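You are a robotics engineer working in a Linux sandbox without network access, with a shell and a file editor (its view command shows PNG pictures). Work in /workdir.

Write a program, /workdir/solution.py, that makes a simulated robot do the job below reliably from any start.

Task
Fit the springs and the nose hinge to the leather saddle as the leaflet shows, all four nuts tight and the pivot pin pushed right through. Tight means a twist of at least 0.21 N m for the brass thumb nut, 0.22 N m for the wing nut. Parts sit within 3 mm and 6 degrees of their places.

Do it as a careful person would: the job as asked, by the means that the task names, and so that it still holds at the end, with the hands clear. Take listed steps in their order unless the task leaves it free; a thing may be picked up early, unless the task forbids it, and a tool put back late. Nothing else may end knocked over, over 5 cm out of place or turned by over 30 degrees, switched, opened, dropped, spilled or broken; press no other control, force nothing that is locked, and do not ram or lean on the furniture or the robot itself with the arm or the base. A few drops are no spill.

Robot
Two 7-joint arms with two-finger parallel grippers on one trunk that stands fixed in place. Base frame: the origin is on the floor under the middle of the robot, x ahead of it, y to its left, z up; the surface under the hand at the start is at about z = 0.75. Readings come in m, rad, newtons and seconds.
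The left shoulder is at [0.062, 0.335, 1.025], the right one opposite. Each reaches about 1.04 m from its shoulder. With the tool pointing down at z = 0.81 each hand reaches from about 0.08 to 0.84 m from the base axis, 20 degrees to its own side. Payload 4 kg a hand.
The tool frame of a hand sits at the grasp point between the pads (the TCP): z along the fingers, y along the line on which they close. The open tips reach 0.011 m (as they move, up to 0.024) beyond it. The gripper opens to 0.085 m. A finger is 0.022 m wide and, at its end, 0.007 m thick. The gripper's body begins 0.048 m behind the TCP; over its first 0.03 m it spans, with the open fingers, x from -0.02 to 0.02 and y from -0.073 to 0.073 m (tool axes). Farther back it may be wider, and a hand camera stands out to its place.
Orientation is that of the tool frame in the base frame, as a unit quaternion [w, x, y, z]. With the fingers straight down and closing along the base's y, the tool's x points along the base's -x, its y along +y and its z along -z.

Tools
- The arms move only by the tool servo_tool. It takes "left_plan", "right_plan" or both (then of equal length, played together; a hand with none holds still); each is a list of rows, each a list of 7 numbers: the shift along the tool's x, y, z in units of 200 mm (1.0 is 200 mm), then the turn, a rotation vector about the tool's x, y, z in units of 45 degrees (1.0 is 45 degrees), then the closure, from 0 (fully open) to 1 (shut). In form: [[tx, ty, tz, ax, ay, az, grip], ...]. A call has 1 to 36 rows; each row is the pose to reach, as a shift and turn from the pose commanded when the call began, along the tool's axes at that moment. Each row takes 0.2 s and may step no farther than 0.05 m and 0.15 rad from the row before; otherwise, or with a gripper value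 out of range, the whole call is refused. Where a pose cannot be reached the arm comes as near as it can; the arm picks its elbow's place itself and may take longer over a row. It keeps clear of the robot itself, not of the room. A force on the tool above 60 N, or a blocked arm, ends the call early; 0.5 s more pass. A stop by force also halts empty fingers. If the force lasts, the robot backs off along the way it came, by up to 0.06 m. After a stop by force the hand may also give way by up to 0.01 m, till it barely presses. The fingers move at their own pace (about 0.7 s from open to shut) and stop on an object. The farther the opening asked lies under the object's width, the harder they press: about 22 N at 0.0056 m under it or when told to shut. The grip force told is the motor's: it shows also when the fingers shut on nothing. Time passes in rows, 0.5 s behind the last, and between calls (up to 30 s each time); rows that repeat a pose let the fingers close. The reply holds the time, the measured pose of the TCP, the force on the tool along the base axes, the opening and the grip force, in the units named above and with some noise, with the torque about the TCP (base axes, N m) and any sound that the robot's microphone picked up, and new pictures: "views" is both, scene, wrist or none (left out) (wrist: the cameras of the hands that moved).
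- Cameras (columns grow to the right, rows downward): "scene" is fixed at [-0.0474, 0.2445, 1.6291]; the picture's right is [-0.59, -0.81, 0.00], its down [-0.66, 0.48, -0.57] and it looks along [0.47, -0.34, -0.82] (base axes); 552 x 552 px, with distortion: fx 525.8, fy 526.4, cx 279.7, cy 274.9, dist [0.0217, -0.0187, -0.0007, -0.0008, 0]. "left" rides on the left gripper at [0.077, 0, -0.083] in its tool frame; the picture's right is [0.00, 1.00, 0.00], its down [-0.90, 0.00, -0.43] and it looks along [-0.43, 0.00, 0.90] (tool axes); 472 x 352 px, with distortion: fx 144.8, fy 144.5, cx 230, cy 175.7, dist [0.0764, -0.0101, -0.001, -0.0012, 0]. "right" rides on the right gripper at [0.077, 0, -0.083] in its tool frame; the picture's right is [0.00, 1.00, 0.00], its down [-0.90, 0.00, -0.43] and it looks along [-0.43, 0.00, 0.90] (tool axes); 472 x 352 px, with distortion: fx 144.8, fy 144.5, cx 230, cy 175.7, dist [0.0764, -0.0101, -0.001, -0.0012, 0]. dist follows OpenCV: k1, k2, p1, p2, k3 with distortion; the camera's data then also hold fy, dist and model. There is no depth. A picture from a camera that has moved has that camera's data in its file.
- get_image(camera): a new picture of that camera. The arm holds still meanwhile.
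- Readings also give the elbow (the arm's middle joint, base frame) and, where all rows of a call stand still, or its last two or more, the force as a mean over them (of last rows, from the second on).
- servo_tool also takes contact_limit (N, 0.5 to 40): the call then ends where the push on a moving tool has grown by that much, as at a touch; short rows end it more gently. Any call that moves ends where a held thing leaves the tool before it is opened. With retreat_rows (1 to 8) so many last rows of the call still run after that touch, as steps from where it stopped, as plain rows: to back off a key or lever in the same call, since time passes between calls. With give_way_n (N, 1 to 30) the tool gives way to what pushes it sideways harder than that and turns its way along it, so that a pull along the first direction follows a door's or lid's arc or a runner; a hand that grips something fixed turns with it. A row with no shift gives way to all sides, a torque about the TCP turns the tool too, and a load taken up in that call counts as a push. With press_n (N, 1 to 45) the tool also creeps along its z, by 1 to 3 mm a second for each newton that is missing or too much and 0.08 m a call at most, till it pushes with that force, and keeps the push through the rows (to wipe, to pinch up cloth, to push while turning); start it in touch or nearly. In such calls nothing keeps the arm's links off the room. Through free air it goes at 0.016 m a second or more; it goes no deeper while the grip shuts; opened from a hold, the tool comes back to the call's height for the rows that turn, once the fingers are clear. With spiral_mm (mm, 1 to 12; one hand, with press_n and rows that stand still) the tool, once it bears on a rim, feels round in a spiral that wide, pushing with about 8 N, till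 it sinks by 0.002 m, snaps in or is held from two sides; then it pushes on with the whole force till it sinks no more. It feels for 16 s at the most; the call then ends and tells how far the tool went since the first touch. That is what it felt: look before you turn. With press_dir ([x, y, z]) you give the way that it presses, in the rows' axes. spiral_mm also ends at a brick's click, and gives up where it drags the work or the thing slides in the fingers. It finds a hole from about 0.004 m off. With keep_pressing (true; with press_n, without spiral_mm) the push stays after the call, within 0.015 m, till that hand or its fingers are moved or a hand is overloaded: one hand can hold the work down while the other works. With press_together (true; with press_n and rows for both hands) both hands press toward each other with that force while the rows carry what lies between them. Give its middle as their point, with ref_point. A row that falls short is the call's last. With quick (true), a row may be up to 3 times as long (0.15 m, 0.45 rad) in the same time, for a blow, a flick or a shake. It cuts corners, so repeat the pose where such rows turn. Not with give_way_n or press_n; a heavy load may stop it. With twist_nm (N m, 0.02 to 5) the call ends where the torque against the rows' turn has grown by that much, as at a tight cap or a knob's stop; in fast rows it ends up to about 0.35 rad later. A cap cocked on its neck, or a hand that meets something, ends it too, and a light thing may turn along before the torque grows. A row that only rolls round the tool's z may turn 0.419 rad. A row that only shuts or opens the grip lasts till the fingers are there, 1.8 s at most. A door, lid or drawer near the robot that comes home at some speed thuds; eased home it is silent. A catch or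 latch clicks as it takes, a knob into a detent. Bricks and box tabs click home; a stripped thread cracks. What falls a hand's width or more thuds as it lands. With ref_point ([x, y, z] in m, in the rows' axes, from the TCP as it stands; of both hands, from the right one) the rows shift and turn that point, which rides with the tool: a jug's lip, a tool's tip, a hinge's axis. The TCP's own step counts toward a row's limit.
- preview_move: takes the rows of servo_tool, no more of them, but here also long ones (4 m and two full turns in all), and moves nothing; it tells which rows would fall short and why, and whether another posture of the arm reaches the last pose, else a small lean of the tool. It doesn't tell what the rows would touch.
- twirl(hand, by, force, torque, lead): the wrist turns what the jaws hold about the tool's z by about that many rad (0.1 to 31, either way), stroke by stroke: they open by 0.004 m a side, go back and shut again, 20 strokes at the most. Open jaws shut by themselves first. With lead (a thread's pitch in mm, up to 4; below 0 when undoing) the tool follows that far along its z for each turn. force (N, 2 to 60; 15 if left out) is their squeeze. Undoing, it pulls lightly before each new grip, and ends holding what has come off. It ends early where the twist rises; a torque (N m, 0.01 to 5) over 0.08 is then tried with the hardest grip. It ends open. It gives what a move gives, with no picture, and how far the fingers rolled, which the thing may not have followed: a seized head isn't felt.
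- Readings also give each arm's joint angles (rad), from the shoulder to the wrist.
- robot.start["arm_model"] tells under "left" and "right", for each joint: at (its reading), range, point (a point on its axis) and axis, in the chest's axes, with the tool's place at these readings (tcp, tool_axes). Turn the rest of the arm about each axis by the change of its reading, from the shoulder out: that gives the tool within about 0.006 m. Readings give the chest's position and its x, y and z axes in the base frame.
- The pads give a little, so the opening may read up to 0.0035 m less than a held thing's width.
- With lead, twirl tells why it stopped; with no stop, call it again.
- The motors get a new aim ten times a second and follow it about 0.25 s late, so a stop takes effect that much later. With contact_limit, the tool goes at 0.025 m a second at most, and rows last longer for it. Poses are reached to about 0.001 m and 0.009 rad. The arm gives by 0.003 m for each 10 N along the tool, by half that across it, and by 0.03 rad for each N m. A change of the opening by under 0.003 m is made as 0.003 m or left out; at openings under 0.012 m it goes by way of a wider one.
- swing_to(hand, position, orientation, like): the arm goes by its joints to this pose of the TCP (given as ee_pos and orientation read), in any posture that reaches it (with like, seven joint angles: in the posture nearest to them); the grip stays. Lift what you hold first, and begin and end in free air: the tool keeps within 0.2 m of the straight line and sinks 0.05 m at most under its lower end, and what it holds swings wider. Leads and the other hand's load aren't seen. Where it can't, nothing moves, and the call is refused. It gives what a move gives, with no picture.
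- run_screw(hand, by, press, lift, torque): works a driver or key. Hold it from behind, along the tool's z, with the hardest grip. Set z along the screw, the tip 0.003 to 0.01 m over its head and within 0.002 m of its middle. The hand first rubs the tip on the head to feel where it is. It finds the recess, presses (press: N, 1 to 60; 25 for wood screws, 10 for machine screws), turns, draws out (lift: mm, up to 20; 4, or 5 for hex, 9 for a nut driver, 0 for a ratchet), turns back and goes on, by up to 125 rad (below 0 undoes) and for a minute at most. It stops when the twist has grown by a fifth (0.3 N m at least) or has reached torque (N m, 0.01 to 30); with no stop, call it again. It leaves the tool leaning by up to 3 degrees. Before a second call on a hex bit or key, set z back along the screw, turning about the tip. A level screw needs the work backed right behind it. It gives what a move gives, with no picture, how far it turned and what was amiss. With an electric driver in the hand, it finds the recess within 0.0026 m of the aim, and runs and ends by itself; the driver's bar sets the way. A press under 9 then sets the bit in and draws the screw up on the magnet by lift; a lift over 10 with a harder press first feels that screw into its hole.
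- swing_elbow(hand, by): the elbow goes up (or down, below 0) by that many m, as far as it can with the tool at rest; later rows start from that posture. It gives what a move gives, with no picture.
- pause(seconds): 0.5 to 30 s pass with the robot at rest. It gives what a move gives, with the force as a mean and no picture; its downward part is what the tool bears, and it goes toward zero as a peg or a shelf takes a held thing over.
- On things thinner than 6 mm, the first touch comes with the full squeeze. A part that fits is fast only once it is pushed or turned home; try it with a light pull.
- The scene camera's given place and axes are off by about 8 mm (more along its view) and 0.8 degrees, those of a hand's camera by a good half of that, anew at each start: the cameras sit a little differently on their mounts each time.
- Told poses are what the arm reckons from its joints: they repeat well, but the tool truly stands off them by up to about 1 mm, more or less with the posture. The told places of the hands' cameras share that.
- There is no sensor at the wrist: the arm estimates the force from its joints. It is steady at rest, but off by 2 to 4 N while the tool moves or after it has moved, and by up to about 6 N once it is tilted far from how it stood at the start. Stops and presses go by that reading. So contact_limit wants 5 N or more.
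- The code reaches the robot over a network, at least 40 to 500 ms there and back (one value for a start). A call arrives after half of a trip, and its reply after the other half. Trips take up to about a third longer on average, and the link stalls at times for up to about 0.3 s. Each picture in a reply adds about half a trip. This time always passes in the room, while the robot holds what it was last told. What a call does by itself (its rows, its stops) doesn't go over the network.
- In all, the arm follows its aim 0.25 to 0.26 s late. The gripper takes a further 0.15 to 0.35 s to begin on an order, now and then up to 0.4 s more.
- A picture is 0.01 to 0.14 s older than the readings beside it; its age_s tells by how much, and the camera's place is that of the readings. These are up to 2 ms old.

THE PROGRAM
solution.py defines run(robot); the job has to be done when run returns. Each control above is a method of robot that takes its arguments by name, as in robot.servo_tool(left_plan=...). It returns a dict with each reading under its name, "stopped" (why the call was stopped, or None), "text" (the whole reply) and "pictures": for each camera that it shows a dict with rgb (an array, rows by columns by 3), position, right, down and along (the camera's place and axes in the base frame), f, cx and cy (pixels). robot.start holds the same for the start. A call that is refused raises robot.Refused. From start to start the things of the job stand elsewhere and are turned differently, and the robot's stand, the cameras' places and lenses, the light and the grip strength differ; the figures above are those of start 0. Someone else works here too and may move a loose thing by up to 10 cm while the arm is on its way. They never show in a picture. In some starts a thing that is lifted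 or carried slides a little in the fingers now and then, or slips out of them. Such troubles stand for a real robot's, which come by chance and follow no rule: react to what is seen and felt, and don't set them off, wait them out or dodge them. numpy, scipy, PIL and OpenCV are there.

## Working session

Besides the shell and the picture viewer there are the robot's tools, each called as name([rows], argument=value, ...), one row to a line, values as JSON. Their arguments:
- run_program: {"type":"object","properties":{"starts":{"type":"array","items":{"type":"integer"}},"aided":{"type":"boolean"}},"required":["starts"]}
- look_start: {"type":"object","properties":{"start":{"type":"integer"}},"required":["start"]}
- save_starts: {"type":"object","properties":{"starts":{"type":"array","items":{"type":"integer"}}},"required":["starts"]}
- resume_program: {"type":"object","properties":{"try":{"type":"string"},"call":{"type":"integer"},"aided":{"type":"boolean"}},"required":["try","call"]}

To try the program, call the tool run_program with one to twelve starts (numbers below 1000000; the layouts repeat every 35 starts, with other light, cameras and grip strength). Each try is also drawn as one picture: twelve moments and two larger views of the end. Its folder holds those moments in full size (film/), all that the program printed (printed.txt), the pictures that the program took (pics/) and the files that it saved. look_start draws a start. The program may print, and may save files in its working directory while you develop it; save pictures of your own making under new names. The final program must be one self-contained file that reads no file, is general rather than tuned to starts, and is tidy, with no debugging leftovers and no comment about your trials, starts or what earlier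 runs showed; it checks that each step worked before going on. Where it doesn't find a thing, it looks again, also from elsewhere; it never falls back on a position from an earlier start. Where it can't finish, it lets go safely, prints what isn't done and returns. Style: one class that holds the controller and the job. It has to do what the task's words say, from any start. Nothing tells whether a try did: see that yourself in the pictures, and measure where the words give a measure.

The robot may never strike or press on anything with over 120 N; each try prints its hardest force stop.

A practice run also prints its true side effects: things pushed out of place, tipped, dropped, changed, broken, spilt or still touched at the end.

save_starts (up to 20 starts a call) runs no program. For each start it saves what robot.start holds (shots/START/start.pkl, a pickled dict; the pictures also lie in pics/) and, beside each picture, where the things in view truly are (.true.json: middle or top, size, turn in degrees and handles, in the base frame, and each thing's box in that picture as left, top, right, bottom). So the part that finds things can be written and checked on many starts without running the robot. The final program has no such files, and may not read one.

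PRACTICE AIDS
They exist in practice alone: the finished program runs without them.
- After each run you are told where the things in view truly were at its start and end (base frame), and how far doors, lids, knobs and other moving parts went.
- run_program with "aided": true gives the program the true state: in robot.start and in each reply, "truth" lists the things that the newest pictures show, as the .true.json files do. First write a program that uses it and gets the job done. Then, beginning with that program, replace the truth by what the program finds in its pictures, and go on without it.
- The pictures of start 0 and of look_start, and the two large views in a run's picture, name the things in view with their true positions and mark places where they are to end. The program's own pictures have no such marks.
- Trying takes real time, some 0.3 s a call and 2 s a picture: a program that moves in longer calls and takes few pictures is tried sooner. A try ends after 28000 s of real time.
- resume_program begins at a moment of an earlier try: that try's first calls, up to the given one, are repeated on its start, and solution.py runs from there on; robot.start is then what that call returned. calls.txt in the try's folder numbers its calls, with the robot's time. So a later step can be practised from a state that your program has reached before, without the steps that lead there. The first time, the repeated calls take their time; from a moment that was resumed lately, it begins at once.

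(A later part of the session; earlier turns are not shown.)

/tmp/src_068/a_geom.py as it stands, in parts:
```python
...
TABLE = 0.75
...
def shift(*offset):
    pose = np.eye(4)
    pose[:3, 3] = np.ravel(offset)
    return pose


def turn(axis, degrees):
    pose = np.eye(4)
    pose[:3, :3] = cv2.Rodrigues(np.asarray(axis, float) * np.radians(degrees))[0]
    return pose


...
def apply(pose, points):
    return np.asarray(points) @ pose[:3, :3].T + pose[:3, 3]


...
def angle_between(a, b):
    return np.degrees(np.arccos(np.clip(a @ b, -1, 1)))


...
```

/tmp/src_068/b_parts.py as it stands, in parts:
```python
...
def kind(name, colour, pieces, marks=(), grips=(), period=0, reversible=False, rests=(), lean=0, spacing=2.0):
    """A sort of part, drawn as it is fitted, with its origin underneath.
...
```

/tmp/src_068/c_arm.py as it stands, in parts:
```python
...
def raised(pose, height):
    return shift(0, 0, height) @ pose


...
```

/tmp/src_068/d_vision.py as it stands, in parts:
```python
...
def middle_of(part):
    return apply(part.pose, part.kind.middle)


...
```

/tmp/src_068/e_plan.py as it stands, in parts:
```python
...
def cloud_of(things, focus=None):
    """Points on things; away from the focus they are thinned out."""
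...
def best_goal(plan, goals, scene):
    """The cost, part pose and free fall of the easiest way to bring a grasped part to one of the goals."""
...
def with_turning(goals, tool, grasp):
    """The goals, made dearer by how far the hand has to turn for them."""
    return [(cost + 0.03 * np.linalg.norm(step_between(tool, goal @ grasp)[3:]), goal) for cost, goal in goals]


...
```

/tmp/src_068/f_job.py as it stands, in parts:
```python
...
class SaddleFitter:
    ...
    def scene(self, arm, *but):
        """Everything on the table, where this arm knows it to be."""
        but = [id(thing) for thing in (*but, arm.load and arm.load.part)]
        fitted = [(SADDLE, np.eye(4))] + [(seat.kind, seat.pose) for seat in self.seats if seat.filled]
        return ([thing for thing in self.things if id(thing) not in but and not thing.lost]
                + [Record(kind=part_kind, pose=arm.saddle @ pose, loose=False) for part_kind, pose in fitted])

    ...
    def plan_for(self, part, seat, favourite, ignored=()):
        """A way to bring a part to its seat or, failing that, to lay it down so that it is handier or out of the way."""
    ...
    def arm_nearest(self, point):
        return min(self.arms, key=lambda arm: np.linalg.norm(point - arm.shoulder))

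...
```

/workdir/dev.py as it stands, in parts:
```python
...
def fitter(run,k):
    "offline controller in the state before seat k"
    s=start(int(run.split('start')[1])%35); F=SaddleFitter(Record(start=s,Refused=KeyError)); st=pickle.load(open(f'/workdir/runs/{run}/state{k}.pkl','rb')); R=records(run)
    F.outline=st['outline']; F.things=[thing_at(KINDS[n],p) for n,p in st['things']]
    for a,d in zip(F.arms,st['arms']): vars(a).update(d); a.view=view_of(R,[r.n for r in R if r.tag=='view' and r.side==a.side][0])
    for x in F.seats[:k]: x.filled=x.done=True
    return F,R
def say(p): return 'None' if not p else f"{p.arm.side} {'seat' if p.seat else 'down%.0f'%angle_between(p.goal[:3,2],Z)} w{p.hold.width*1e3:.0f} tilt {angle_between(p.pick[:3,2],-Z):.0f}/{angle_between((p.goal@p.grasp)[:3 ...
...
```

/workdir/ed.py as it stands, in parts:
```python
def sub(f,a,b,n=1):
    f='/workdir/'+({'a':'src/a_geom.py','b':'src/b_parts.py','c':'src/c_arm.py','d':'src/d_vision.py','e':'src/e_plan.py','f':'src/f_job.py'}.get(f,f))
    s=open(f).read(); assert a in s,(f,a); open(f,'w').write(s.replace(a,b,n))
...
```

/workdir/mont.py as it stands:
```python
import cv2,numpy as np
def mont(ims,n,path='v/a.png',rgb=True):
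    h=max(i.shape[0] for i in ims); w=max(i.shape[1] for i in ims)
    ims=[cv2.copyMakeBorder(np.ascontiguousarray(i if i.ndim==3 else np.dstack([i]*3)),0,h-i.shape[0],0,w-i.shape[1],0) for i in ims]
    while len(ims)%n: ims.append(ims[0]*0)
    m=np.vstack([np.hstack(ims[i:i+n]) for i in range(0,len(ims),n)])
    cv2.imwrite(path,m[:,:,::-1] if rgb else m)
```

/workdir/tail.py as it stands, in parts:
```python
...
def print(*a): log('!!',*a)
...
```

```bash
cd /workdir && cat src/e_plan.py
```

```text
# ---------------------------------------------------------------- planning grasps

HOVER, SHOVE, VERGE = 0.022, 0.036, 0.08


def cloud_of(things, focus=None):
    """Points on things; away from the focus they are thinned out."""
    clouds = [np.zeros((1, 3))]
    for thing in things:
        skin, edges = apply(thing.pose, thing.kind.body.skin), apply(thing.pose, thing.kind.body.points)
        points = np.vstack([skin, edges[thing.kind.body.sharp]])
        close = np.zeros(len(points), bool) if focus is None else np.linalg.norm(points - focus, axis=1) < 0.07
        clouds += [points[close], points[~close][::7], apply(thing.pose, thing.kind.corners[::3])]
    return np.vstack(clouds)


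def surroundings(things, focus):
    """What a hand has to keep clear of: well known ground, which the pads may come close to, and the rest."""
    ground = cloud_of([thing for thing in things if not thing.loose], focus)
    loose = cloud_of([thing for thing in things if thing.loose], focus)
    return Record(ground=ground, loose=loose, all=np.vstack([ground, loose]))


def room_round(pose, opening, points, load=None):
    """The least distance of a hand and its load from the table and from points."""
    hand = hand_at(opening)
    shapes = [(hand.pads, pose), (hand.rest, pose)] + ([(load.part.kind.body, pose @ inverse(load.grasp))] if load else [])
    return min(min(gap_to(shape, at, points, 0.05), lowest(shape, at) - TABLE) for shape, at in shapes)


def way_out(pose):
    """The steepest way up that keeps a part between the pads untouched."""
    return unit(Z - pose[:3, 1] * pose[2, 1])


def tilt_cost(tilts):
    return np.where(tilts < 76, 0.25 * tilts + 0.4 * np.maximum(0, tilts - 45), np.inf)


def crowding(arm, pose, width, spare, scene, ways, roll_room=0):
    """A cost for how tight it is to grip or let go at a pose and to leave along ways; infinite where it cannot be done."""
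    hand = hand_at(width, width + spare)
    if not within_reach(arm, pose) or lowest(hand.pads, pose) < TABLE + MM or lowest(hand.rest, pose) < TABLE + 4 * MM:
        return np.inf
    poses = [pose] + [shift(way * share) @ pose for way in ways for share in (0.4, 1)]
    gap, beside = 10 * MM, gap_to(hand.pads, raised(pose, 4 * MM), scene.ground, 5 * MM)
    for each in poses:
        if (beside < 1.8 * MM or (gap := gap_to(hand.pads, each, scene.loose, gap)) < 2.5 * MM
                or gap_to(hand.pads, each, scene.ground, 2 * MM) < MM
                or (gap := gap_to(hand.rest, each, scene.all, gap)) < 2.5 * MM):
            return np.inf
    postures = [posture(arm, each, roll_room) for each in poses[::2]]
    if any(joints is None for joints in postures):
        return np.inf
    wrist, forearm_twist = arm.shoulder + span_to(arm, pose), max(abs(joints[4]) for joints in postures)
    return (2 * (10 - gap / MM) + 3 * (5 - beside / MM) ** 2 + 200 * max(0, 0.24 - wrist[0])
            + 0.15 * max(0, forearm_twist - (15 if roll_room else 60)))


def pad_placings(hold):
    """Tool poses, before any spin, at which the pads cover enough of a grip's bearing, with their costs."""
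    corners = prism(plate(-PAD_HALF_WIDTH, PAD_HALF_WIDTH, -PAD_LENGTH, 0), 0, 0, 1)
    for tilt, across, depth in itertools.product(range(-170, 181, 10), range(-9, 10, 3), np.arange(1, 21, 1.25)):
        tips = tool_pose(hold.bearing.mean(0), 0, tilt) @ shift(across * MM, 0, depth * MM)
        x, _, z = apply(inverse(tips), hold.bearing).T
        inside = np.minimum(PAD_HALF_WIDTH - np.abs(x), np.minimum(-z, z + PAD_LENGTH))
        if (inside > 0).mean() > 0.45 and apply(tips, corners)[:, 2].min() >= hold.floor:
            cost = 30 * (inside <= 0).mean() - 4 * np.minimum(inside / MM, 5).mean() + 0.2 * (abs(across) + depth)
            yield tips @ shift(0, 0, -tip_reach(hold.width)), cost


def rivets_in_sight(arm, pose):
    view = Record(**{**vars(arm.view), 'pose': pose @ inverse(arm.view.tool) @ arm.view.pose})
    pixels = project(view, apply(arm.saddle, RIVETS))
    return (in_picture(view, pixels) & (pixels[:, 1] < 195)).sum()


def lean_for(part_kind, grasps):
    return np.clip(tilt_of(grasps) - 50, 0, part_kind.lean)


def eased(part_kind, grasp):
    """An upright part, leant on its foot so that the hand need not tilt so far."""
    pose = turn(unit(np.cross(grasp[:3, 2], -Z)), lean_for(part_kind, grasp))
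    return raised(pose, -apply(pose, part_kind.corners)[:, 2].min())


def best_goal(plan, goals, scene):
    """The cost, part pose and free fall of the easiest way to bring a grasped part to one of the goals."""
    arm, seat, grasp = plan.arm, plan.seat, plan.grasp
    if seat:
        goals = [(cost + 3 * max(0, 12 - rivets_in_sight(arm, goal @ shift(seat.length * Z) @ grasp)), goal)
                 for cost, goal in goals if tilt_of(goal @ grasp) < seat.steepest]
    else:
        leant = eased(plan.part.kind, grasp)
        goals = [(cost + 0.4 * angle_between(leant[:3, 2], Z), goal @ leant) if goal[2, 2] > 0.999 else (cost, goal)
                 for cost, goal in goals]
    best = np.inf, None, 0
    for cost, goal in sorted(((cost + tilt_cost(tilt_of(goal @ grasp)), goal) for cost, goal in goals), key=first):
        for fall in np.arange(0, seat.free_fall + 1e-6, 4 * MM) if seat else [0]:
            if cost + 0.15 * fall / MM < best[0]:
                pose = goal @ shift(fall * Z) @ grasp
                ways = [0.03 * way_out(pose)] + ([goal[:3, 2] * (seat.length + HOVER - fall)] if seat else [])
                tight = crowding(arm, pose, plan.hold.width, 8 * MM, scene, ways, ROLL_ROOM if seat and seat.twist else 0)
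                best = min(best, (cost + 0.15 * fall / MM + tight, goal, fall), key=first)
    return best


def with_turning(goals, tool, grasp):
    """The goals, made dearer by how far the hand has to turn for them."""
    return [(cost + 0.03 * np.linalg.norm(step_between(tool, goal @ grasp)[3:]), goal) for cost, goal in goals]


def grasps_of(hold):
    """All tool poses, in the part's frame, that take a grip, and their costs."""
    hold.placings = hold.placings or [np.array(column) for column in zip(*pad_placings(hold))]
    placings, costs = hold.placings
    middle = shift(hold.bearing.mean(0))
    return (np.vstack([hold.frame @ middle @ turn(Z, spin) @ inverse(middle) @ placings for spin in hold.spins]),
            np.tile(costs, len(hold.spins)) + hold.cost)


def times_failed(part, poses):
    """How often a hand that was turned like each of the poses has failed at a part."""
    return sum((np.abs((poses[:, :3, 1:3] * failed[:3, 1:3]).sum(1)).min(1) > 0.9 for failed in part.failed_picks),
               np.zeros(len(poses)))


def picks_of(arm, part, hold, ground, goals, seat):
    """The cheapest ways to put the pads on a part, and a sample of the others, each with the least cost of its ending."""
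    grasps, costs = grasps_of(hold)
    rolls = not hold.sure and abs(part.pose[2, 0]) > 0.8
    poses = [part.pose if part.kind.period and not rolls else unrolled(part.pose)]
    if part.kind.reversible:
        poses.append(poses[0] @ shift(part.kind.middle) @ ON_HEAD @ shift(-part.kind.middle))
    if seat and seat.twist:
        costs = np.where((tilt_of(grasps) < 1) & (np.abs(grasps[:, :2, 3]).max(1) < 0.1 * MM), costs, np.inf)
    if goals[0][1][2, 2] > 0.999 and not seat:
        endings = tilt_cost(tilt_of(grasps) - lean_for(part.kind, grasps))
    else:
        tilts = np.min([tilt_of(goal @ grasps) for _, goal in goals[:24]], 0)
        endings = tilt_cost(np.where(tilts < seat.steepest, tilts, 180) if seat else tilts)
    for pose in poses:
        picks, hand = pose @ grasps, hand_at(hold.width)
        heights = lowest(hand.pads, picks) - ground
        totals = costs + (4 * (heights / MM + tilt_cost(tilt_of(picks))) if rolls else tilt_cost(tilt_of(picks)))
        totals = totals + 25 * times_failed(part, picks)
        order = np.flatnonzero((totals + endings < np.inf) & (heights > 0) & within_reach(arm, picks))
        order = order[lowest(hand.rest, picks[order]) > ground + 4 * MM]
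        order = order[np.argsort((totals + endings)[order])]
        for k in np.r_[order[:400], order[400::len(order) // 2400 * 2 + 1]]:
            yield Record(cost=totals[k], ending=endings[k], arm=arm, part=part, seat=seat, hold=hold,
                         pick=picks[k].copy(), grasp=grasps[k].copy())


def plan_transfer(arm, part, goals, others, seat=None):
    """The easiest way for an arm to take a part and bring it to one of the goals (cost, pose); None if there is none."""
    if not goals or seat and seat.twist and part.pose[2, 2] < 0.998:
        return None
    here = surroundings(others, middle_of(part))
    there = surroundings(others, goals[0][1][:3, 3] if seat else None)
    itself = cloud_of([part], middle_of(part))
    ground = max(min(foot_of(part), surface_under(middle_of(part)[None], others)[0]), TABLE)
    options = [option for hold in part.kind.grips if hold.sure or not seat
               for option in picks_of(arm, part, hold, ground, goals, seat)]
    best, endings = Record(cost=np.inf), collections.defaultdict(dict)
    for option in sorted(options, key=lambda option: option.cost + option.ending):
        pick, width = option.pick, option.hold.width
        held = inverse(option.grasp)[:3, 0 if part.kind.period else 2:].round(4)
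        alike, place = endings[width, *held[:, :-1].ravel()], tuple(held[:, -1])
        ending = alike.get(place, min(alike.values()) if len(alike) > 40 else option.ending)
        if option.cost + ending >= best.cost - 2:
            continue
        for spare, cramped in ((7 * MM, 12), (14 * MM, 0)):
            cost = option.cost + cramped + crowding(arm, pick, width, spare, here, [0.035 * way_out(pick)])
            if cost - cramped + ending >= best.cost:
                break
            if cost + ending < best.cost and gap_to(hand_at(width + spare).rest, pick, itself) > 2 * MM:
                if place not in alike:
                    alike[place] = best_goal(option, goals, there)[0]
                if cost + alike[place] < best.cost:
                    best = Record(**{**vars(option), 'cost': cost + alike[place], 'spare': spare})
    if best.cost == np.inf:
        return None
    _, best.goal, best.fall = best_goal(best, with_turning(goals, best.pick, best.grasp), there)
    return best


def open_ways(part, scene, outline):
    """The level directions in which a part can be pushed without leaving an outline, each with the room it then has."""
    skin = cloud_of([part])[1:]
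    standing = cKDTree(scene.all[scene.all[:, 2] > foot_of(part) + 3 * MM, :2])
    for bearing in range(0, 360, 15):
        steps = np.outer(np.linspace(0, SHOVE, 5), apply(turn(Z, bearing), X))
        gaps = np.array([standing.query((skin + step)[:, :2])[0] for step in steps])
        insets = [cv2.pointPolygonTest(outline, tuple((middle_of(part) + step)[:2]), True) for step in steps]
        if gaps.min() > min(gaps[0].min(), 5 * MM) - MM and insets[-1] > min(insets[0], 0.03):
            yield unit(steps[-1]), gaps[-1].mean()


def shoving_poses(arm, part, skin, way):
    """Costs, tool poses and openings with which fingertips stand shut behind a part, or astride it."""
    middle, across, shut = middle_of(part), np.cross(Z, way), hand_at(0)
    behind, astride = ((middle - skin) @ way).max() + 6 * MM, 2 * np.abs((skin - middle) @ across).max() + 8 * MM
    for height, yaw, rake, lean in itertools.product((2, 6, 12), range(0, 360, 90), (0, 20, 45), (0, 10, 20)):
        if foot_of(part) + (height + 2) * MM > skin[:, 2].max():
            break
        tips = shift(middle) @ turn(across, rake) @ tool_pose(0 * Z, heading(way) + yaw)
        over = leaning_out(arm, tips, lean) @ shift(-tip_reach(0) * Z)
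        over = raised(over, foot_of(part) + height * MM - lowest(shut.pads, over))
        cost = height + 0.5 * lean + 0.2 * rake + 25 * times_failed(part, over[None])[0]
        if rake < 45:
            poses = (shift(-back * way) @ over for back in itertools.count(behind, 2 * MM))
            yield cost, next(pose for pose in poses if gap_to(shut.pads, pose, skin, 5 * MM) > 3.5 * MM), 0
        if yaw % 180 == lean == 0 and astride < FULL_OPENING:
            for shy in (0, 6, 12):
                yield cost + 1.5 * shy, shift((shy * MM + PAD_HALF_WIDTH * over[:3, 2] @ way) * way) @ over, astride


def plan_shove(arm, part, others, outline):
    """The best way to push or tug a part into the open; None if there is none."""
    skin, scene = cloud_of([part], middle_of(part))[1:], surroundings(others, middle_of(part))
    options = [(cost - 2 * room / MM, pose, opening, (SHOVE + (0 if opening else 5 * MM)) * way)
               for way, room in open_ways(part, scene, outline) for cost, pose, opening in shoving_poses(arm, part, skin, way)]
    best = Record(cost=np.inf)
    for cost, pose, opening, sweep in sorted(options, key=first):
        if cost < best.cost - 10:
            cost += crowding(arm, pose, 0, opening, scene, [-0.06 * pose[:3, 2], sweep, sweep + 0.03 * Z])
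            if cost < best.cost:
                best = Record(cost=cost, pose=pose, opening=opening, sweep=sweep)
    return best if best.cost < np.inf else None


def leant_to(arm, nut):
    """A nut's pose; where the arm is too short to stand plumb over it, it leans as little as will do."""
    middle = nut @ shift(0.01 * Z)
    options = (leaning_out(arm, middle, degrees) for degrees in np.arange(0, 8, 0.25))
    return next((each for each in options if within_reach(arm, each @ shift(0.053 * Z) @ ON_HEAD)), middle) @ shift(-0.01 * Z)


def seat_goals(arm, seat):
    goal, period = arm.saddle @ seat.pose, seat.kind.period or 15
    if seat.twist:
        goal, period = leant_to(arm, goal), 15
    return [(20 * angle_between(goal[:3, 2], Z) if seat.twist else 0, goal @ turn(Z, spin)) for spin in range(0, 360, period)]


def stance(part_kind):
    """How a part has to lie to be taken straight to its seat."""
    return ON_SIDE if part_kind is PIN else np.eye(4)


def reaches_seat(arm, seat, others):
    """Whether an arm could fill a seat if the part were handed to it."""
    handed = thing_at(seat.kind, shift(0.4, 0.4 * SIDES[arm.side], TABLE + 0.12) @ stance(seat.kind))
    return plan_transfer(arm, handed, seat_goals(arm, seat), others, seat) is not None


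def neighbours_of(part, others):
    """The loose parts that may be in the way of taking a part, the nearest first."""
    skin = cKDTree(cloud_of([part])[1:])
    gaps = [(skin.query(cloud_of([other])[1:])[0].min(), other) for other in others if other.loose and other.kind.grips]
    return [other for gap, other in sorted(gaps, key=first) if gap < 0.06]


def free_spots(part_kind, things, outline, arms, near, apart=0):
    """Roomy places within an outline, near a point but at least apart from it, that one of the arms reaches from above."""
    grid = level_grid(*np.c_[outline.min(0), outline.max(0)].ravel(), TABLE, 0.015).reshape(-1, 3)
    reach = np.linalg.norm((part_kind.corners - part_kind.middle)[:, :2], axis=1).max()
    reach = part_kind.radius if part_kind is PIN else reach
    grid[:, 2] = surface_under(grid, [thing for thing in things if thing.kind is BOARD], reach + 0.01)
    rooms, points = np.zeros(len(grid)), cloud_of(things)
    for level in np.unique(grid[:, 2]):
        standing = points[points[:, 2] > level + 3 * MM, :2]
        rooms[grid[:, 2] == level] = cKDTree(standing).query(grid[grid[:, 2] == level, :2])[0] - reach
    rooms[np.linalg.norm(grid - near, axis=1) < apart] = 0
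    costs = (300 * np.maximum(0, 0.045 - rooms) + 10 * np.linalg.norm(grid - near, axis=1)
             + 100 * np.maximum(0, outline[:, 0].min() + VERGE - grid[:, 0]))
    spots = []
    for k in np.argsort(costs):
        if (len(spots) < 8 and rooms[k] > 0.018 and cv2.pointPolygonTest(outline, tuple(grid[k, :2]), True) > reach
                and all(np.linalg.norm(grid[k] - spot) > 0.05 for _, spot in spots)
                and any(posture(arm, tool_pose(grid[k] + 0.1 * Z, 0)) is not None for arm in arms)):
            spots.append((costs[k] - costs.min(), grid[k]))
    return spots


def resting_goals(part_kind, attitude, spots):
    """Poses of a part in an attitude, turned any way about the vertical, on the spots."""
    goals = []
    for spin in (0,) if part_kind.period == 360 or abs(attitude[2, 2]) > 0.999 else (0, 180):
        pose = (unrolled(attitude) if part_kind.period == 0 or part_kind is WING_NUT else attitude) @ turn(Z, spin)
        pose = shift(-apply(pose, part_kind.middle)) @ pose
        pose = raised(pose, -apply(pose, part_kind.corners)[:, 2].min())
        goals += [(cost, shift(spot) @ turn(Z, yaw) @ pose) for cost, spot in spots for yaw in range(0, 360, 30)]
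    return sorted(goals, key=first)


def handy_goals(part_kind, goals, others, arms):
    """Those goals at which a part is upright, or lies so that a hand can come from its top to stand it up."""
    points = cloud_of(others)

    def handy(goal):
        if goal[2, 2] > 0.9 or part_kind is PIN:
            return True
        pose = tool_pose(apply(goal, part_kind.middle), heading(-goal[:, 2]), -35) @ shift(-0.03 * Z)
        return any(posture(arm, pose) is not None for arm in arms) and gap_to(hand_at(0.05).rest, pose, points) > 5 * MM

    return [(cost, goal) for cost, goal in goals if handy(goal)]
```

View /workdir/runs/069_start474/film.png

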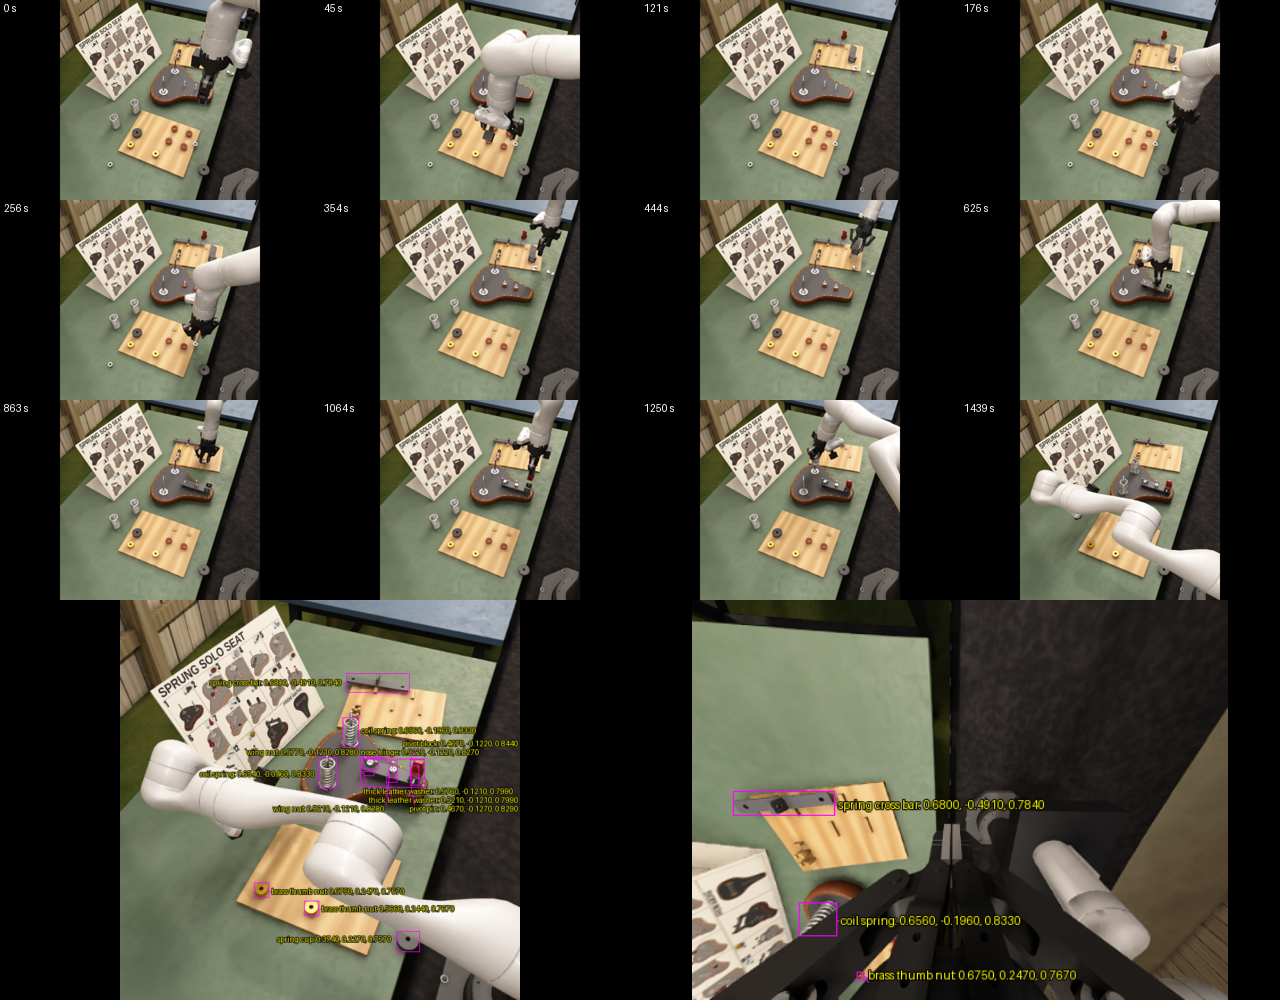

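```bash
cd /workdir && cat dev.py; ls runs/060_start226; grep -n "def unrolled" -A10 src/*.py; grep -n "^CUP\b\|^CUP =" -A6 src/b_parts.py; grep -n "def thing_at" -A6 src/*.py; grep -n "setbacks" src/*.py tail.py; tail -25 runs/069_start474/calls.txt; ls runs/069_start474/pics | sort -n | tail -14
```

```text
import os; os.environ["OMP_NUM_THREADS"]=os.environ["OPENBLAS_NUM_THREADS"]="1"
import pickle,glob,sys,time,os
for f in sorted(glob.glob('/workdir/src/*.py')): exec(compile(open(f).read(),f,'exec'))
from mont import mont
np.set_printoptions(suppress=True,linewidth=200,precision=2)
def rawview(p):
    T=shift(p['position']); T[:3,:3]=Rotation.from_matrix(np.c_[p['right'],p['down'],p['along']]).as_matrix()
    return Record(pose=T,lens=np.array([[p['f'],0,p['cx']],[0,p['fy'],p['cy']],[0,0,1]]),distortion=np.array(p['dist'],float),rgb=p['rgb'])
def tcp(r,h):
    T=shift(r[h+'_ee_pos']); T[:3,:3]=Rotation.from_quat(r[h+'_orientation'],scalar_first=True).as_matrix(); return T
def start(i): return pickle.load(open(f'/workdir/shots/{i}/start.pkl','rb'))
def survey(run,cache=True):
    f=f'/workdir/runs/{run}/cal.pkl'
    S=pickle.load(open(f'/workdir/runs/{run}/shots.pkl','rb')); vs=[]
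    for s in S:
        v=hand_view(s,Record(side=s['hand'],mount=np.eye(4),grey=np.ones(3)),s['pose'],s['width']); v.tag=s['tag']; vs.append(v)
    if cache and os.path.exists('/workdir/cache/'+run): cal=pickle.load(open('/workdir/cache/'+run,'rb'))
    else:
        T=rough_saddle(vs[:2]); cal={h:calibrate([v for v in vs if v.side==h and v.tag in (0,1,2)],T) for h in SIDES}
        os.makedirs('/workdir/cache',exist_ok=True); pickle.dump(cal,open('/workdir/cache/'+run,'wb'))
    for v in vs: v.pose=v.told@cal[v.side][0]
    for h in SIDES:
        g=colour_cast([v for v in vs if v.side==h and v.tag in(0,1,2)],cal[h][1])
        for v in vs:
            if v.side==h: v.classes=colour_classes(v.smooth,g)
    tr=[]
    for s in S:
        for t in s['truth'] or []:
            if not any(o['name']==t['name'] and np.linalg.norm(np.array(o['centre'])-t['centre'])<.005 for o in tr): tr.append(t)
    return vs[2:],cal,tr

TN={'leather washer':'thick leather washer','spacer':'hinge spacer','spring':'coil spring','cross bar':'spring cross bar','thumb nut':'brass thumb nut'}
def match(p,tr):
    L=[t for t in tr if t['name']==TN.get(p.kind.name,p.kind.name)]
    if not L: return None
    return min(L,key=lambda t:np.linalg.norm(np.array(t['centre'])-middle_of(p)))
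def draw(v,p,size=200,text=''):
    body,T=p.kind.body,p.pose
    idx=visible_edges(body,apply(inverse(T),v.pose[:3,3])); P=apply(T,body.points[idx]); px=project(v,P); P=P[in_picture(v,px,0)]; px=px[in_picture(v,px,0)]
    if not len(px): return np.zeros((size,size,3),np.uint8)
    c=(px.min(0)+px.max(0))/2; k=size/(np.ptp(px,axis=0).max()+14); M=np.array([[k,0,size/2-k*c[0]],[0,k,size/2-k*c[1]]])
    im=cv2.warpAffine(v.picture['rgb'],M,(size,size),flags=cv2.INTER_CUBIC)
    for q,ok in zip(px*k+M[:,2],is_shown(v,P,px)): cv2.circle(im,tuple(np.round(q*8).astype(int)),6,(0,120,255) if ok else (255,0,255),-1,cv2.LINE_AA,3)
    cv2.putText(im,text,(2,12),0,.42,(0,0,0),3); cv2.putText(im,text,(2,12),0,.42,(255,255,0)); return im
KINDS={k.name:k for k in list(globals().values()) if isinstance(k,Record) and hasattr(k,'grips')}
def parts_of(run): return [Record(kind=KINDS[n],pose=T,score=sc) for n,T,sc in pickle.load(open('/workdir/cache/'+run+'.parts','rb'))]
def records(run):
    R=[]
    for n in sorted(glob.glob(f'/workdir/runs/{run}/views*.pkl')):
        f=open(n,'rb')
        try:
            while True: R.append(Record(**pickle.load(f)))
        except Exception: pass
    return R
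def view_of(R,n):
    r=[r for r in R if r.tag=='view' and r.n==n][0]; v=hand_view(r.picture,r,r.tool,r.opening); v.n=n; v.truth=r.truth; v.saddle=r.saddle; return v
def part_of(r): return Record(kind=KINDS[r.kind],pose=r.pose)
def crop(v,point,half=30,size=240,text=''):
    c=project(v,np.array(point)*MM); k=size/2/half; im=cv2.warpAffine(v.picture['rgb'],np.array([[k,0,size/2-k*c[0]],[0,k,size/2-k*c[1]]]),(size,size),flags=cv2.INTER_CUBIC)
    cv2.putText(im,text or str(getattr(v,'n','')),(2,12),0,.42,(255,255,0)); return im
def rec_at(R,tag,pic): return [r for r in R if r.tag==tag and r.pics[-1]==pic]
def fitter(run,k):
    "offline controller in the state before seat k"
    s=start(int(run.split('start')[1])%35); F=SaddleFitter(Record(start=s,Refused=KeyError)); st=pickle.load(open(f'/workdir/runs/{run}/state{k}.pkl','rb')); R=records(run)
    F.outline=st['outline']; F.things=[thing_at(KINDS[n],p) for n,p in st['things']]
    for a,d in zip(F.arms,st['arms']): vars(a).update(d); a.view=view_of(R,[r.n for r in R if r.tag=='view' and r.side==a.side][0])
    for x in F.seats[:k]: x.filled=x.done=True
    return F,R
def say(p): return 'None' if not p else f"{p.arm.side} {'seat' if p.seat else 'down%.0f'%angle_between(p.goal[:3,2],Z)} w{p.hold.width*1e3:.0f} tilt {angle_between(p.pick[:3,2],-Z):.0f}/{angle_between((p.goal@p.grasp)[:3,2],-Z):.0f} side {np.degrees(np.arcsin(p.pick[2,1])):.0f} c{p.cost:.0f} sp{p.spare*1e3:.0f}"
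def survey_views(F,R,run):
    calls=pickle.load(open(f'/workdir/runs/{run}/state0.pkl','rb'))['calls']; A={a.side:a for a in F.arms}; out=[]
    for r in R:
        if r.tag=='view' and r.call<=calls: v=hand_view(r.picture,A[r.side],r.tool,r.opening); v.truth=r.truth; v.n=r.n; out.append(v)
    return out
calls.txt
film
film.png
log.txt
pics
printed.txt
solution.py
state0.pkl
state1.pkl
state10.pkl
state11.pkl
state12.pkl
state13.pkl
state14.pkl
state15.pkl
state16.pkl
state17.pkl
state2.pkl
state3.pkl
state4.pkl
state5.pkl
state6.pkl
state7.pkl
state8.pkl
state9.pkl
views00.pkl
views01.pkl
views02.pkl
src/d_vision.py:451:def unrolled(pose):
src/d_vision.py-452-    """The pose spun about its own z so that its y lies level."""
src/d_vision.py-453-    return pose @ turn(Z, np.degrees(np.arctan(pose[2, 1] / pose[2, 0])) if abs(pose[2, 0]) > 1e-6 else 0)
src/d_vision.py-454-
src/d_vision.py-455-
src/d_vision.py-456-def levelled(part):
src/d_vision.py-457-    """The part's pose with the axis that is nearest to upright made exactly so."""
src/d_vision.py-458-    pose = part.pose if part.kind.period else unrolled(part.pose)
src/d_vision.py-459-    axis = pose[:3, np.abs(pose[2, :3]).argmax()]
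src/d_vision.py-460-    axis = axis * np.sign(axis[2])
src/d_vision.py-461-    return shift(middle_of(part)) @ turn(unit(np.cross(axis, Z)), angle_between(axis, Z)) @ shift(-middle_of(part)) @ pose
71:CUP = kind('spring cup', 'iron', [rod(20.5, 7, 14), rod(11.5, 0, 8)], bore(4.7, 0, 14),
72-           [grip(41.2, patch(7, 14))], rests=[ON_SIDE, ON_HEAD, turn(Y, 30)], lean=20)
73-BAR = kind('cross bar', 'iron',
74-           [prism(plate(-93.8, 93.8, -13.8, 13.8, 4, 4), 0, 5), prism(plate(-13.8, 13.8, 1, 31.5, 0, 3), -3.9, 3.9, 0)],
75-           bore(4.8, 0, 5, at=(-75, 0)) + bore(4.8, 0, 5, at=(75, 0)) + bore(4.4, -3.9, 3.9, 0, (0, 20.5)),
76-           [grip(8, patch(10, 28, -9, 9), 7, (90, 270))], period=180, rests=[ON_EDGE, turn(Y, 163)])
77-THUMB_NUT = kind('thumb nut', 'brass', [rod(13.2, 5, 14.6), rod(8.5, 0, 6)], bore(4, 0, 14.6),
src/b_parts.py:119:def thing_at(part_kind, pose):
src/b_parts.py-120-    """A thing on the table, with what has been learnt while handling it."""
src/b_parts.py-121-    return Record(kind=part_kind, pose=pose, loose=bool(part_kind.grips) or part_kind is LEAFLET,
src/b_parts.py-122-                  lost=False, doubted=False, steady=False, tries=0, failed_picks=[])
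src/b_parts.py-123-
src/b_parts.py-124-
src/b_parts.py-125-def seat(part_kind, where, place, height, length, hold_for, attitude=np.eye(4), twist=0):
src/f_job.py:16:        self.setbacks = (RuntimeError, ValueError, robot.Refused)
src/f_job.py:689:            except self.setbacks as setback:
src/f_job.py:725:            except self.setbacks as setback:
src/f_job.py:741:        except self.setbacks as setback:
tail.py:70:            except s.setbacks as e: print(e); s.withdraw()
659 1398.8 s servo_tool
660 1398.9 s get_image
661 1400.8 s servo_tool
662 1401.6 s servo_tool
663 1401.7 s get_image
664 1403.4 s servo_tool
665 1404.2 s servo_tool
666 1404.3 s get_image
667 1410.4 s servo_tool
668 1411.2 s servo_tool
669 1411.2 s get_image
670 1413.4 s servo_tool
671 1414.1 s servo_tool
672 1414.2 s get_image
673 1416.2 s servo_tool
674 1416.9 s servo_tool
675 1417.0 s get_image
676 1427.5 s swing_to
677 1428.8 s servo_tool
678 1430.0 s servo_tool
679 1430.1 s get_image
680 1434.6 s servo_tool
681 1436.3 s servo_tool
682 1438.0 s servo_tool
683 1439.4 s servo_tool
719_left.json
719_left.png
722_left.json
722_left.png
725_left.json
725_left.png
728_left.json
728_left.png
731_left.json
731_left.png
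734_left.json
734_left.png
738_left.json
738_left.png
```

```bash
cd /workdir && cat > /tmp/fz.py <<'E'
exec(open('/workdir/dev.py').read())
import traceback
run,ks,limit,seed=sys.argv[1],eval(sys.argv[2]),float(sys.argv[3]),int(sys.argv[4])
rng=np.random.default_rng(seed); Fs={k:fitter(run,k)[0] for k in ks}; t0=time.time(); n=bad=none=0
while time.time()-t0<limit and n<int(sys.argv[5]):
    k=ks[n%len(ks)]; F=Fs[k]; st_=F.seats[k]; part=next(t for t in F.things if t.kind is st_.kind)
    rests=list(part.kind.rests); att=rests[rng.integers(len(rests))]
    others=F.scene(F.arms[0],part); pts=cloud_of(others)
    while True:
        xy=rng.uniform(F.outline.min(0),F.outline.max(0))
        pose=shift(*xy,TABLE)@turn(Z,rng.uniform(0,360))@att@turn(Z,0 if part.kind.period else rng.uniform(0,360))
        pose=raised(pose,TABLE-apply(pose,part.kind.corners)[:,2].min()); part.pose=pose
        if cv2.pointPolygonTest(F.outline,tuple(xy),True)>0.02 and cKDTree(pts[:,:2]).query(cloud_of([part])[1:,:2])[0].min()>0.004: break
    n+=1; t=time.time()
    try:
        p=F.plan_for(part,st_,F.arm_nearest(middle_of(part)))
        if p and p.goal is None: bad+=1; s='GOAL NONE'
        else: s=say(p); none+=not p
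    except Exception: traceback.print_exc(); bad+=1; s='EXC'
    print(n,part.kind.name,'tilt %.0f'%angle_between(pose[:3,2],Z),(xy*1e3).round(),s,'%.1fs'%(time.time()-t),flush=True)
print('n',n,'bad',bad,'none',none)
E
(python3 /tmp/fz.py 060_start226 "[11]" 280 1 60 > /tmp/fz_old1.txt 2>&1 &) ; python3 /tmp/fz.py 060_start234 "[11]" 280 2 60 > /tmp/fz_old2.txt 2>&1; sleep 15; tail -n 45 /tmp/fz_old1.txt; grep -c . /tmp/fz_old2.txt; grep -E "NONE|EXC|^n " /tmp/fz_old2.txt
```

```text
4 spring cup tilt 0 [ 692. -181.] right seat w41 tilt 0/0 side 0 c-18 sp14 0.9s
5 spring cup tilt 180 [ 733. -409.] right down78 w41 tilt 60/44 side -0 c40 sp14 2.6s
6 spring cup tilt 180 [ 709. -125.] right down180 w41 tilt 0/0 side 0 c-2 sp14 3.5s
7 spring cup tilt 180 [ 678. -244.] GOAL NONE 2.9s
8 spring cup tilt 30 [ 631. -239.] right seat w41 tilt 30/0 side 7 c-9 sp14 1.9s
9 spring cup tilt 90 [408.   6.] left seat w41 tilt 61/30 side 15 c52 sp14 4.0s
10 spring cup tilt 30 [684. -52.] right seat w41 tilt 0/30 side 0 c-10 sp14 1.0s
11 spring cup tilt 180 [ 390. -240.] right down78 w41 tilt 60/44 side 0 c41 sp14 2.9s
12 spring cup tilt 180 [ 426. -216.] left down78 w41 tilt 40/63 side 0 c49 sp14 3.0s
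13 spring cup tilt 0 [ 527. -280.] right seat w41 tilt 0/0 side 0 c-18 sp14 1.6s
14 spring cup tilt 90 [ 699. -395.] right seat w41 tilt 64/30 side 30 c47 sp14 1.7s
15 spring cup tilt 0 [ 720. -384.] right seat w41 tilt 0/0 side 0 c-18 sp14 0.8s
16 spring cup tilt 90 [ 702. -194.] right down10 w41 tilt 30/50 side 0 c9 sp14 12.2s
17 spring cup tilt 90 [ 391. -334.] left seat w41 tilt 61/30 side 15 c29 sp14 3.9s
18 spring cup tilt 90 [ 628. -208.] right down20 w41 tilt 20/50 side 0 c10 sp14 4.3s
19 spring cup tilt 30 [ 483. -261.] right seat w41 tilt 20/10 side 0 c-9 sp14 1.8s
20 spring cup tilt 0 [ 517. -291.] right seat w41 tilt 0/0 side 0 c-18 sp14 1.3s
21 spring cup tilt 30 [658.  52.] left seat w41 tilt 10/20 side 0 c-10 sp14 1.3s
22 spring cup tilt 180 [699.  44.] GOAL NONE 3.0s
23 spring cup tilt 0 [ 619. -255.] right seat w41 tilt 0/0 side 0 c-16 sp14 1.5s
24 spring cup tilt 180 [ 707. -383.] right down78 w41 tilt 40/62 side 0 c42 sp14 3.1s
25 spring cup tilt 90 [ 394. -273.] right down10 w41 tilt 30/50 side 0 c8 sp14 8.8s
26 spring cup tilt 0 [ 794. -383.] right seat w41 tilt 30/30 side 0 c13 sp14 1.3s
27 spring cup tilt 30 [642. 125.] left seat w41 tilt 20/10 side 7 c-9 sp14 0.9s
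28 spring cup tilt 90 [ 720. -398.] right seat w41 tilt 61/30 side -15 c15 sp14 2.3s
29 spring cup tilt 30 [ 725. -456.] right seat w41 tilt 10/20 side 0 c-10 sp14 1.0s
30 spring cup tilt 30 [529.  37.] left seat w41 tilt 7/30 side 7 c-4 sp14 8.1s
31 spring cup tilt 90 [459.  -2.] right down20 w41 tilt 31/60 side 30 c48 sp14 6.8s
32 spring cup tilt 0 [ 480. -273.] right seat w41 tilt 0/0 side 0 c-18 sp14 1.0s
33 spring cup tilt 180 [ 422. -207.] right down180 w41 tilt 0/0 side 0 c9 sp14 4.4s
34 spring cup tilt 30 [374.   5.] left seat w41 tilt 10/20 side 0 c-10 sp14 1.1s
35 spring cup tilt 0 [670.  13.] left seat w41 tilt 10/10 side 0 c-12 sp14 1.3s
36 spring cup tilt 180 [630.  10.] left down180 w41 tilt 0/0 side 0 c-3 sp14 3.7s
37 spring cup tilt 90 [ 425. -239.] right seat w41 tilt 61/30 side 15 c25 sp14 2.7s
38 spring cup tilt 90 [ 688. -258.] right seat w41 tilt 64/30 side -30 c37 sp14 1.7s
39 spring cup tilt 180 [ 436. -225.] right down78 w41 tilt 60/42 side 0 c37 sp14 2.8s
40 spring cup tilt 30 [667. -33.] right seat w41 tilt 0/30 side 0 c-10 sp14 1.1s
41 spring cup tilt 180 [ 393. -261.] GOAL NONE 3.0s
42 spring cup tilt 90 [394.  24.] left down10 w41 tilt 30/50 side 0 c9 sp14 14.7s
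43 spring cup tilt 30 [632.  61.] left seat w41 tilt 10/20 side 0 c-10 sp14 0.9s
44 spring cup tilt 180 [680.  -1.] right down78 w41 tilt 40/62 side 0 c62 sp7 2.9s
45 spring cup tilt 180 [703. -62.] right down180 w41 tilt 0/0 side 0 c-3 sp14 3.4s
46 spring cup tilt 180 [ 608. -264.] right down180 w41 tilt 0/0 side 0 c-1 sp14 3.2s
47 spring cup tilt 30 [676. -33.] right seat w41 tilt 22/10 side -14 c-3 sp14 5.9s
48 spring cup tilt 0 [684. -90.] right seat w41 tilt 0/0 side 0 c-18 sp14 0.9s
61
19 spring cup tilt 180 [ 692. -304.] GOAL NONE 2.3s
57 spring cup tilt 180 [ 735. -229.] GOAL NONE 2.2s
n 60 bad 2 none 1
```

```bash
cd /workdir && grep -cE "NONE" /tmp/fz_old1.txt; tail -1 /tmp/fz_old1.txt; cat > e1.py <<'E'
from ed import *
sub('e',"""    best, endings = Record(cost=np.inf), collections.defaultdict(dict)
""","""    best, endings = Record(cost=np.inf), collections.defaultdict(dict)
    spin_matters = part.kind.period or not seat and abs(goals[0][1][2, 2]) < 0.999
""")
sub('e',"[:3, 0 if part.kind.period else 2:].round(4)","[:3, 0 if spin_matters else 2:].round(4)")
sub('e',"""                    best = Record(**{**vars(option), 'cost': cost + alike[place], 'spare': spare})
    if best.cost == np.inf:
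        return None
    _, best.goal, best.fall = best_goal(best, with_turning(goals, best.pick, best.grasp), there)
    return best
""","""                    _, goal, fall = best_goal(option, with_turning(goals, pick, option.grasp), there)
                    if goal is not None:
                        best = Record(**{**vars(option), 'cost': cost + alike[place]}, spare=spare, goal=goal, fall=fall)
    return best if best.cost < np.inf else None
""")
sub('f',"        self.setbacks = (RuntimeError, ValueError, robot.Refused)\n","")
s=open('/workdir/src/f_job.py').read().replace('except self.setbacks as','except Exception as'); open('/workdir/src/f_job.py','w').write(s)
s=open('/workdir/tail.py').read().replace('except s.setbacks as','except Exception as'); open('/workdir/tail.py','w').write(s)
E
python3 e1.py && grep -n "setbacks\|except " src/*.py tail.py
(python3 /tmp/fz.py 060_start226 "[11]" 400 1 60 > /tmp/fz_new1.txt 2>&1 &) ; python3 /tmp/fz.py 060_start234 "[11]" 400 2 60 > /tmp/fz_new2.txt 2>&1; sleep 45; for i in 1 2; do grep "tilt 180" /tmp/fz_new$i.txt; tail -1 /tmp/fz_new$i.txt; diff <(sed 's/ [0-9.]*s$//' /tmp/fz_old$i.txt | grep -v "tilt 180") <(sed 's/ [0-9.]*s$//' /tmp/fz_new$i.txt| grep -v "tilt 180"); done
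```

```text
5
56 spring cup tilt 180 [340.  -8.] GOAL NONE 3.2s
src/f_job.py:111:        except self.robot.Refused:
src/f_job.py:688:            except Exception as setback:
src/f_job.py:724:            except Exception as setback:
src/f_job.py:740:        except Exception as setback:
tail.py:19:            except s.Refused as e: log('  refused',n,*((np.degrees(DEV.last[k['hand']+'_joint angles']).round(),np.degrees(k['like']).round()) if 'like' in k else [e])); raise
tail.py:70:            except Exception as e: print(e); s.withdraw()
tail.py:104:    except Exception: print(traceback.format_exc()[-900:])
2 spring cup tilt 180 [485.  20.] left down78 w41 tilt 50/52 side 0 c45 sp14 5.0s
3 spring cup tilt 180 [ 712. -459.] right down78 w41 tilt 40/62 side 0 c43 sp14 3.4s
5 spring cup tilt 180 [ 733. -409.] right down78 w41 tilt 50/52 side -0 c41 sp14 3.5s
6 spring cup tilt 180 [ 709. -125.] right down180 w41 tilt 0/0 side 0 c-2 sp14 3.5s
7 spring cup tilt 180 [ 678. -244.] right down78 w41 tilt 60/51 side -0 c77 sp7 3.7s
11 spring cup tilt 180 [ 390. -240.] right down78 w41 tilt 60/44 side 0 c41 sp14 3.5s
12 spring cup tilt 180 [ 426. -216.] left down78 w41 tilt 40/63 side 0 c49 sp14 3.1s
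22 spring cup tilt 180 [699.  44.] left down78 w41 tilt 60/51 side 0 c57 sp14 3.0s
24 spring cup tilt 180 [ 707. -383.] right down78 w41 tilt 40/62 side 0 c42 sp14 3.1s
33 spring cup tilt 180 [ 422. -207.] right down180 w41 tilt 0/0 side 0 c9 sp14 3.9s
36 spring cup tilt 180 [630.  10.] left down180 w41 tilt 0/0 side 0 c-3 sp14 3.4s
39 spring cup tilt 180 [ 436. -225.] right down78 w41 tilt 60/42 side 0 c37 sp14 3.1s
41 spring cup tilt 180 [ 393. -261.] right down78 w41 tilt 50/54 side -0 c51 sp14 4.7s
44 spring cup tilt 180 [680.  -1.] right down78 w41 tilt 40/62 side 0 c62 sp7 3.3s
45 spring cup tilt 180 [703. -62.] right down180 w41 tilt 0/0 side 0 c-3 sp14 3.7s
46 spring cup tilt 180 [ 608. -264.] right down180 w41 tilt 0/0 side 0 c-1 sp14 4.0s
53 spring cup tilt 180 [ 688. -444.] right down78 w41 tilt 40/63 side 0 c50 sp14 2.8s
54 spring cup tilt 180 [ 681. -128.] right down78 w41 tilt 50/54 side 0 c61 sp14 2.8s
55 spring cup tilt 180 [ 766. -406.] right down78 w41 tilt 60/51 side 0 c54 sp14 3.3s
56 spring cup tilt 180 [340.  -8.] right down78 w41 tilt 40/63 side 0 c60 sp14 4.4s
57 spring cup tilt 180 [668. -74.] right down180 w41 tilt 0/0 side 0 c-3 sp14 3.9s
57 spring cup tilt 180 [668. -74.] right down180 w41 tilt 0/0 side 0 c-3 sp14 3.9s
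1c1
< 1 spring cup tilt 90 [ 774. -406.] right down90 w41 tilt 25/25 side 15 c-3 sp14
---
> 1 spring cup tilt 90 [ 774. -406.] right down90 w41 tilt 25/25 side -15 c-2 sp14
37,38d36
< 60 spring cup tilt 0 [691.  12.] left seat w41 tilt 10/10 side 0 c-11 sp14
< n 60 bad 6 none 1
3 spring cup tilt 180 [ 683. -129.] right down180 w41 tilt 0/0 side 0 c-3 sp14 3.1s
4 spring cup tilt 180 [349. -87.] right down78 w41 tilt 60/51 side -0 c47 sp14 2.8s
5 spring cup tilt 180 [659. 404.] left down78 w41 tilt 60/42 side 0 c41 sp14 2.3s
6 spring cup tilt 180 [ 700. -321.] right down78 w41 tilt 60/44 side 0 c41 sp14 2.3s
7 spring cup tilt 180 [ 681. -174.] right down78 w41 tilt 50/54 side 0 c46 sp14 2.8s
13 spring cup tilt 180 [670. -47.] right down180 w41 tilt 0/0 side 0 c-1 sp14 3.0s
19 spring cup tilt 180 [ 692. -304.] right down78 w41 tilt 50/54 side 0 c45 sp14 2.8s
26 spring cup tilt 180 [ 786. -210.] right down78 w41 tilt 60/42 side -0 c40 sp14 2.1s
30 spring cup tilt 180 [ 714. -286.] right down78 w41 tilt 50/54 side 0 c42 sp14 2.3s
35 spring cup tilt 180 [ 695. -362.] right down78 w41 tilt 40/62 side -0 c54 sp14 2.3s
38 spring cup tilt 180 [ 786. -252.] right down78 w41 tilt 60/42 side 0 c38 sp14 2.0s
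42 spring cup tilt 180 [ 664. -225.] right down78 w41 tilt 40/62 side 0 c41 sp14 2.5s
44 spring cup tilt 180 [637. 186.] left down78 w41 tilt 40/63 side 0 c60 sp14 2.2s
45 spring cup tilt 180 [ 644. -123.] right down78 w41 tilt 40/62 side 0 c48 sp14 2.5s
51 spring cup tilt 180 [ 654. -100.] right down180 w41 tilt 0/0 side 0 c-2 sp14 3.6s
53 spring cup tilt 180 [ 384. -231.] right down78 w41 tilt 50/52 side 0 c41 sp14 3.3s
57 spring cup tilt 180 [ 735. -229.] right down78 w41 tilt 60/51 side 0 c47 sp14 3.5s
60 spring cup tilt 180 [751. 319.] left down78 w41 tilt 50/54 side -0 c44 sp14 3.1s
n 60 bad 0 none 1
43c43
< n 60 bad 2 none 1
---
> n 60 bad 0 none 1
```

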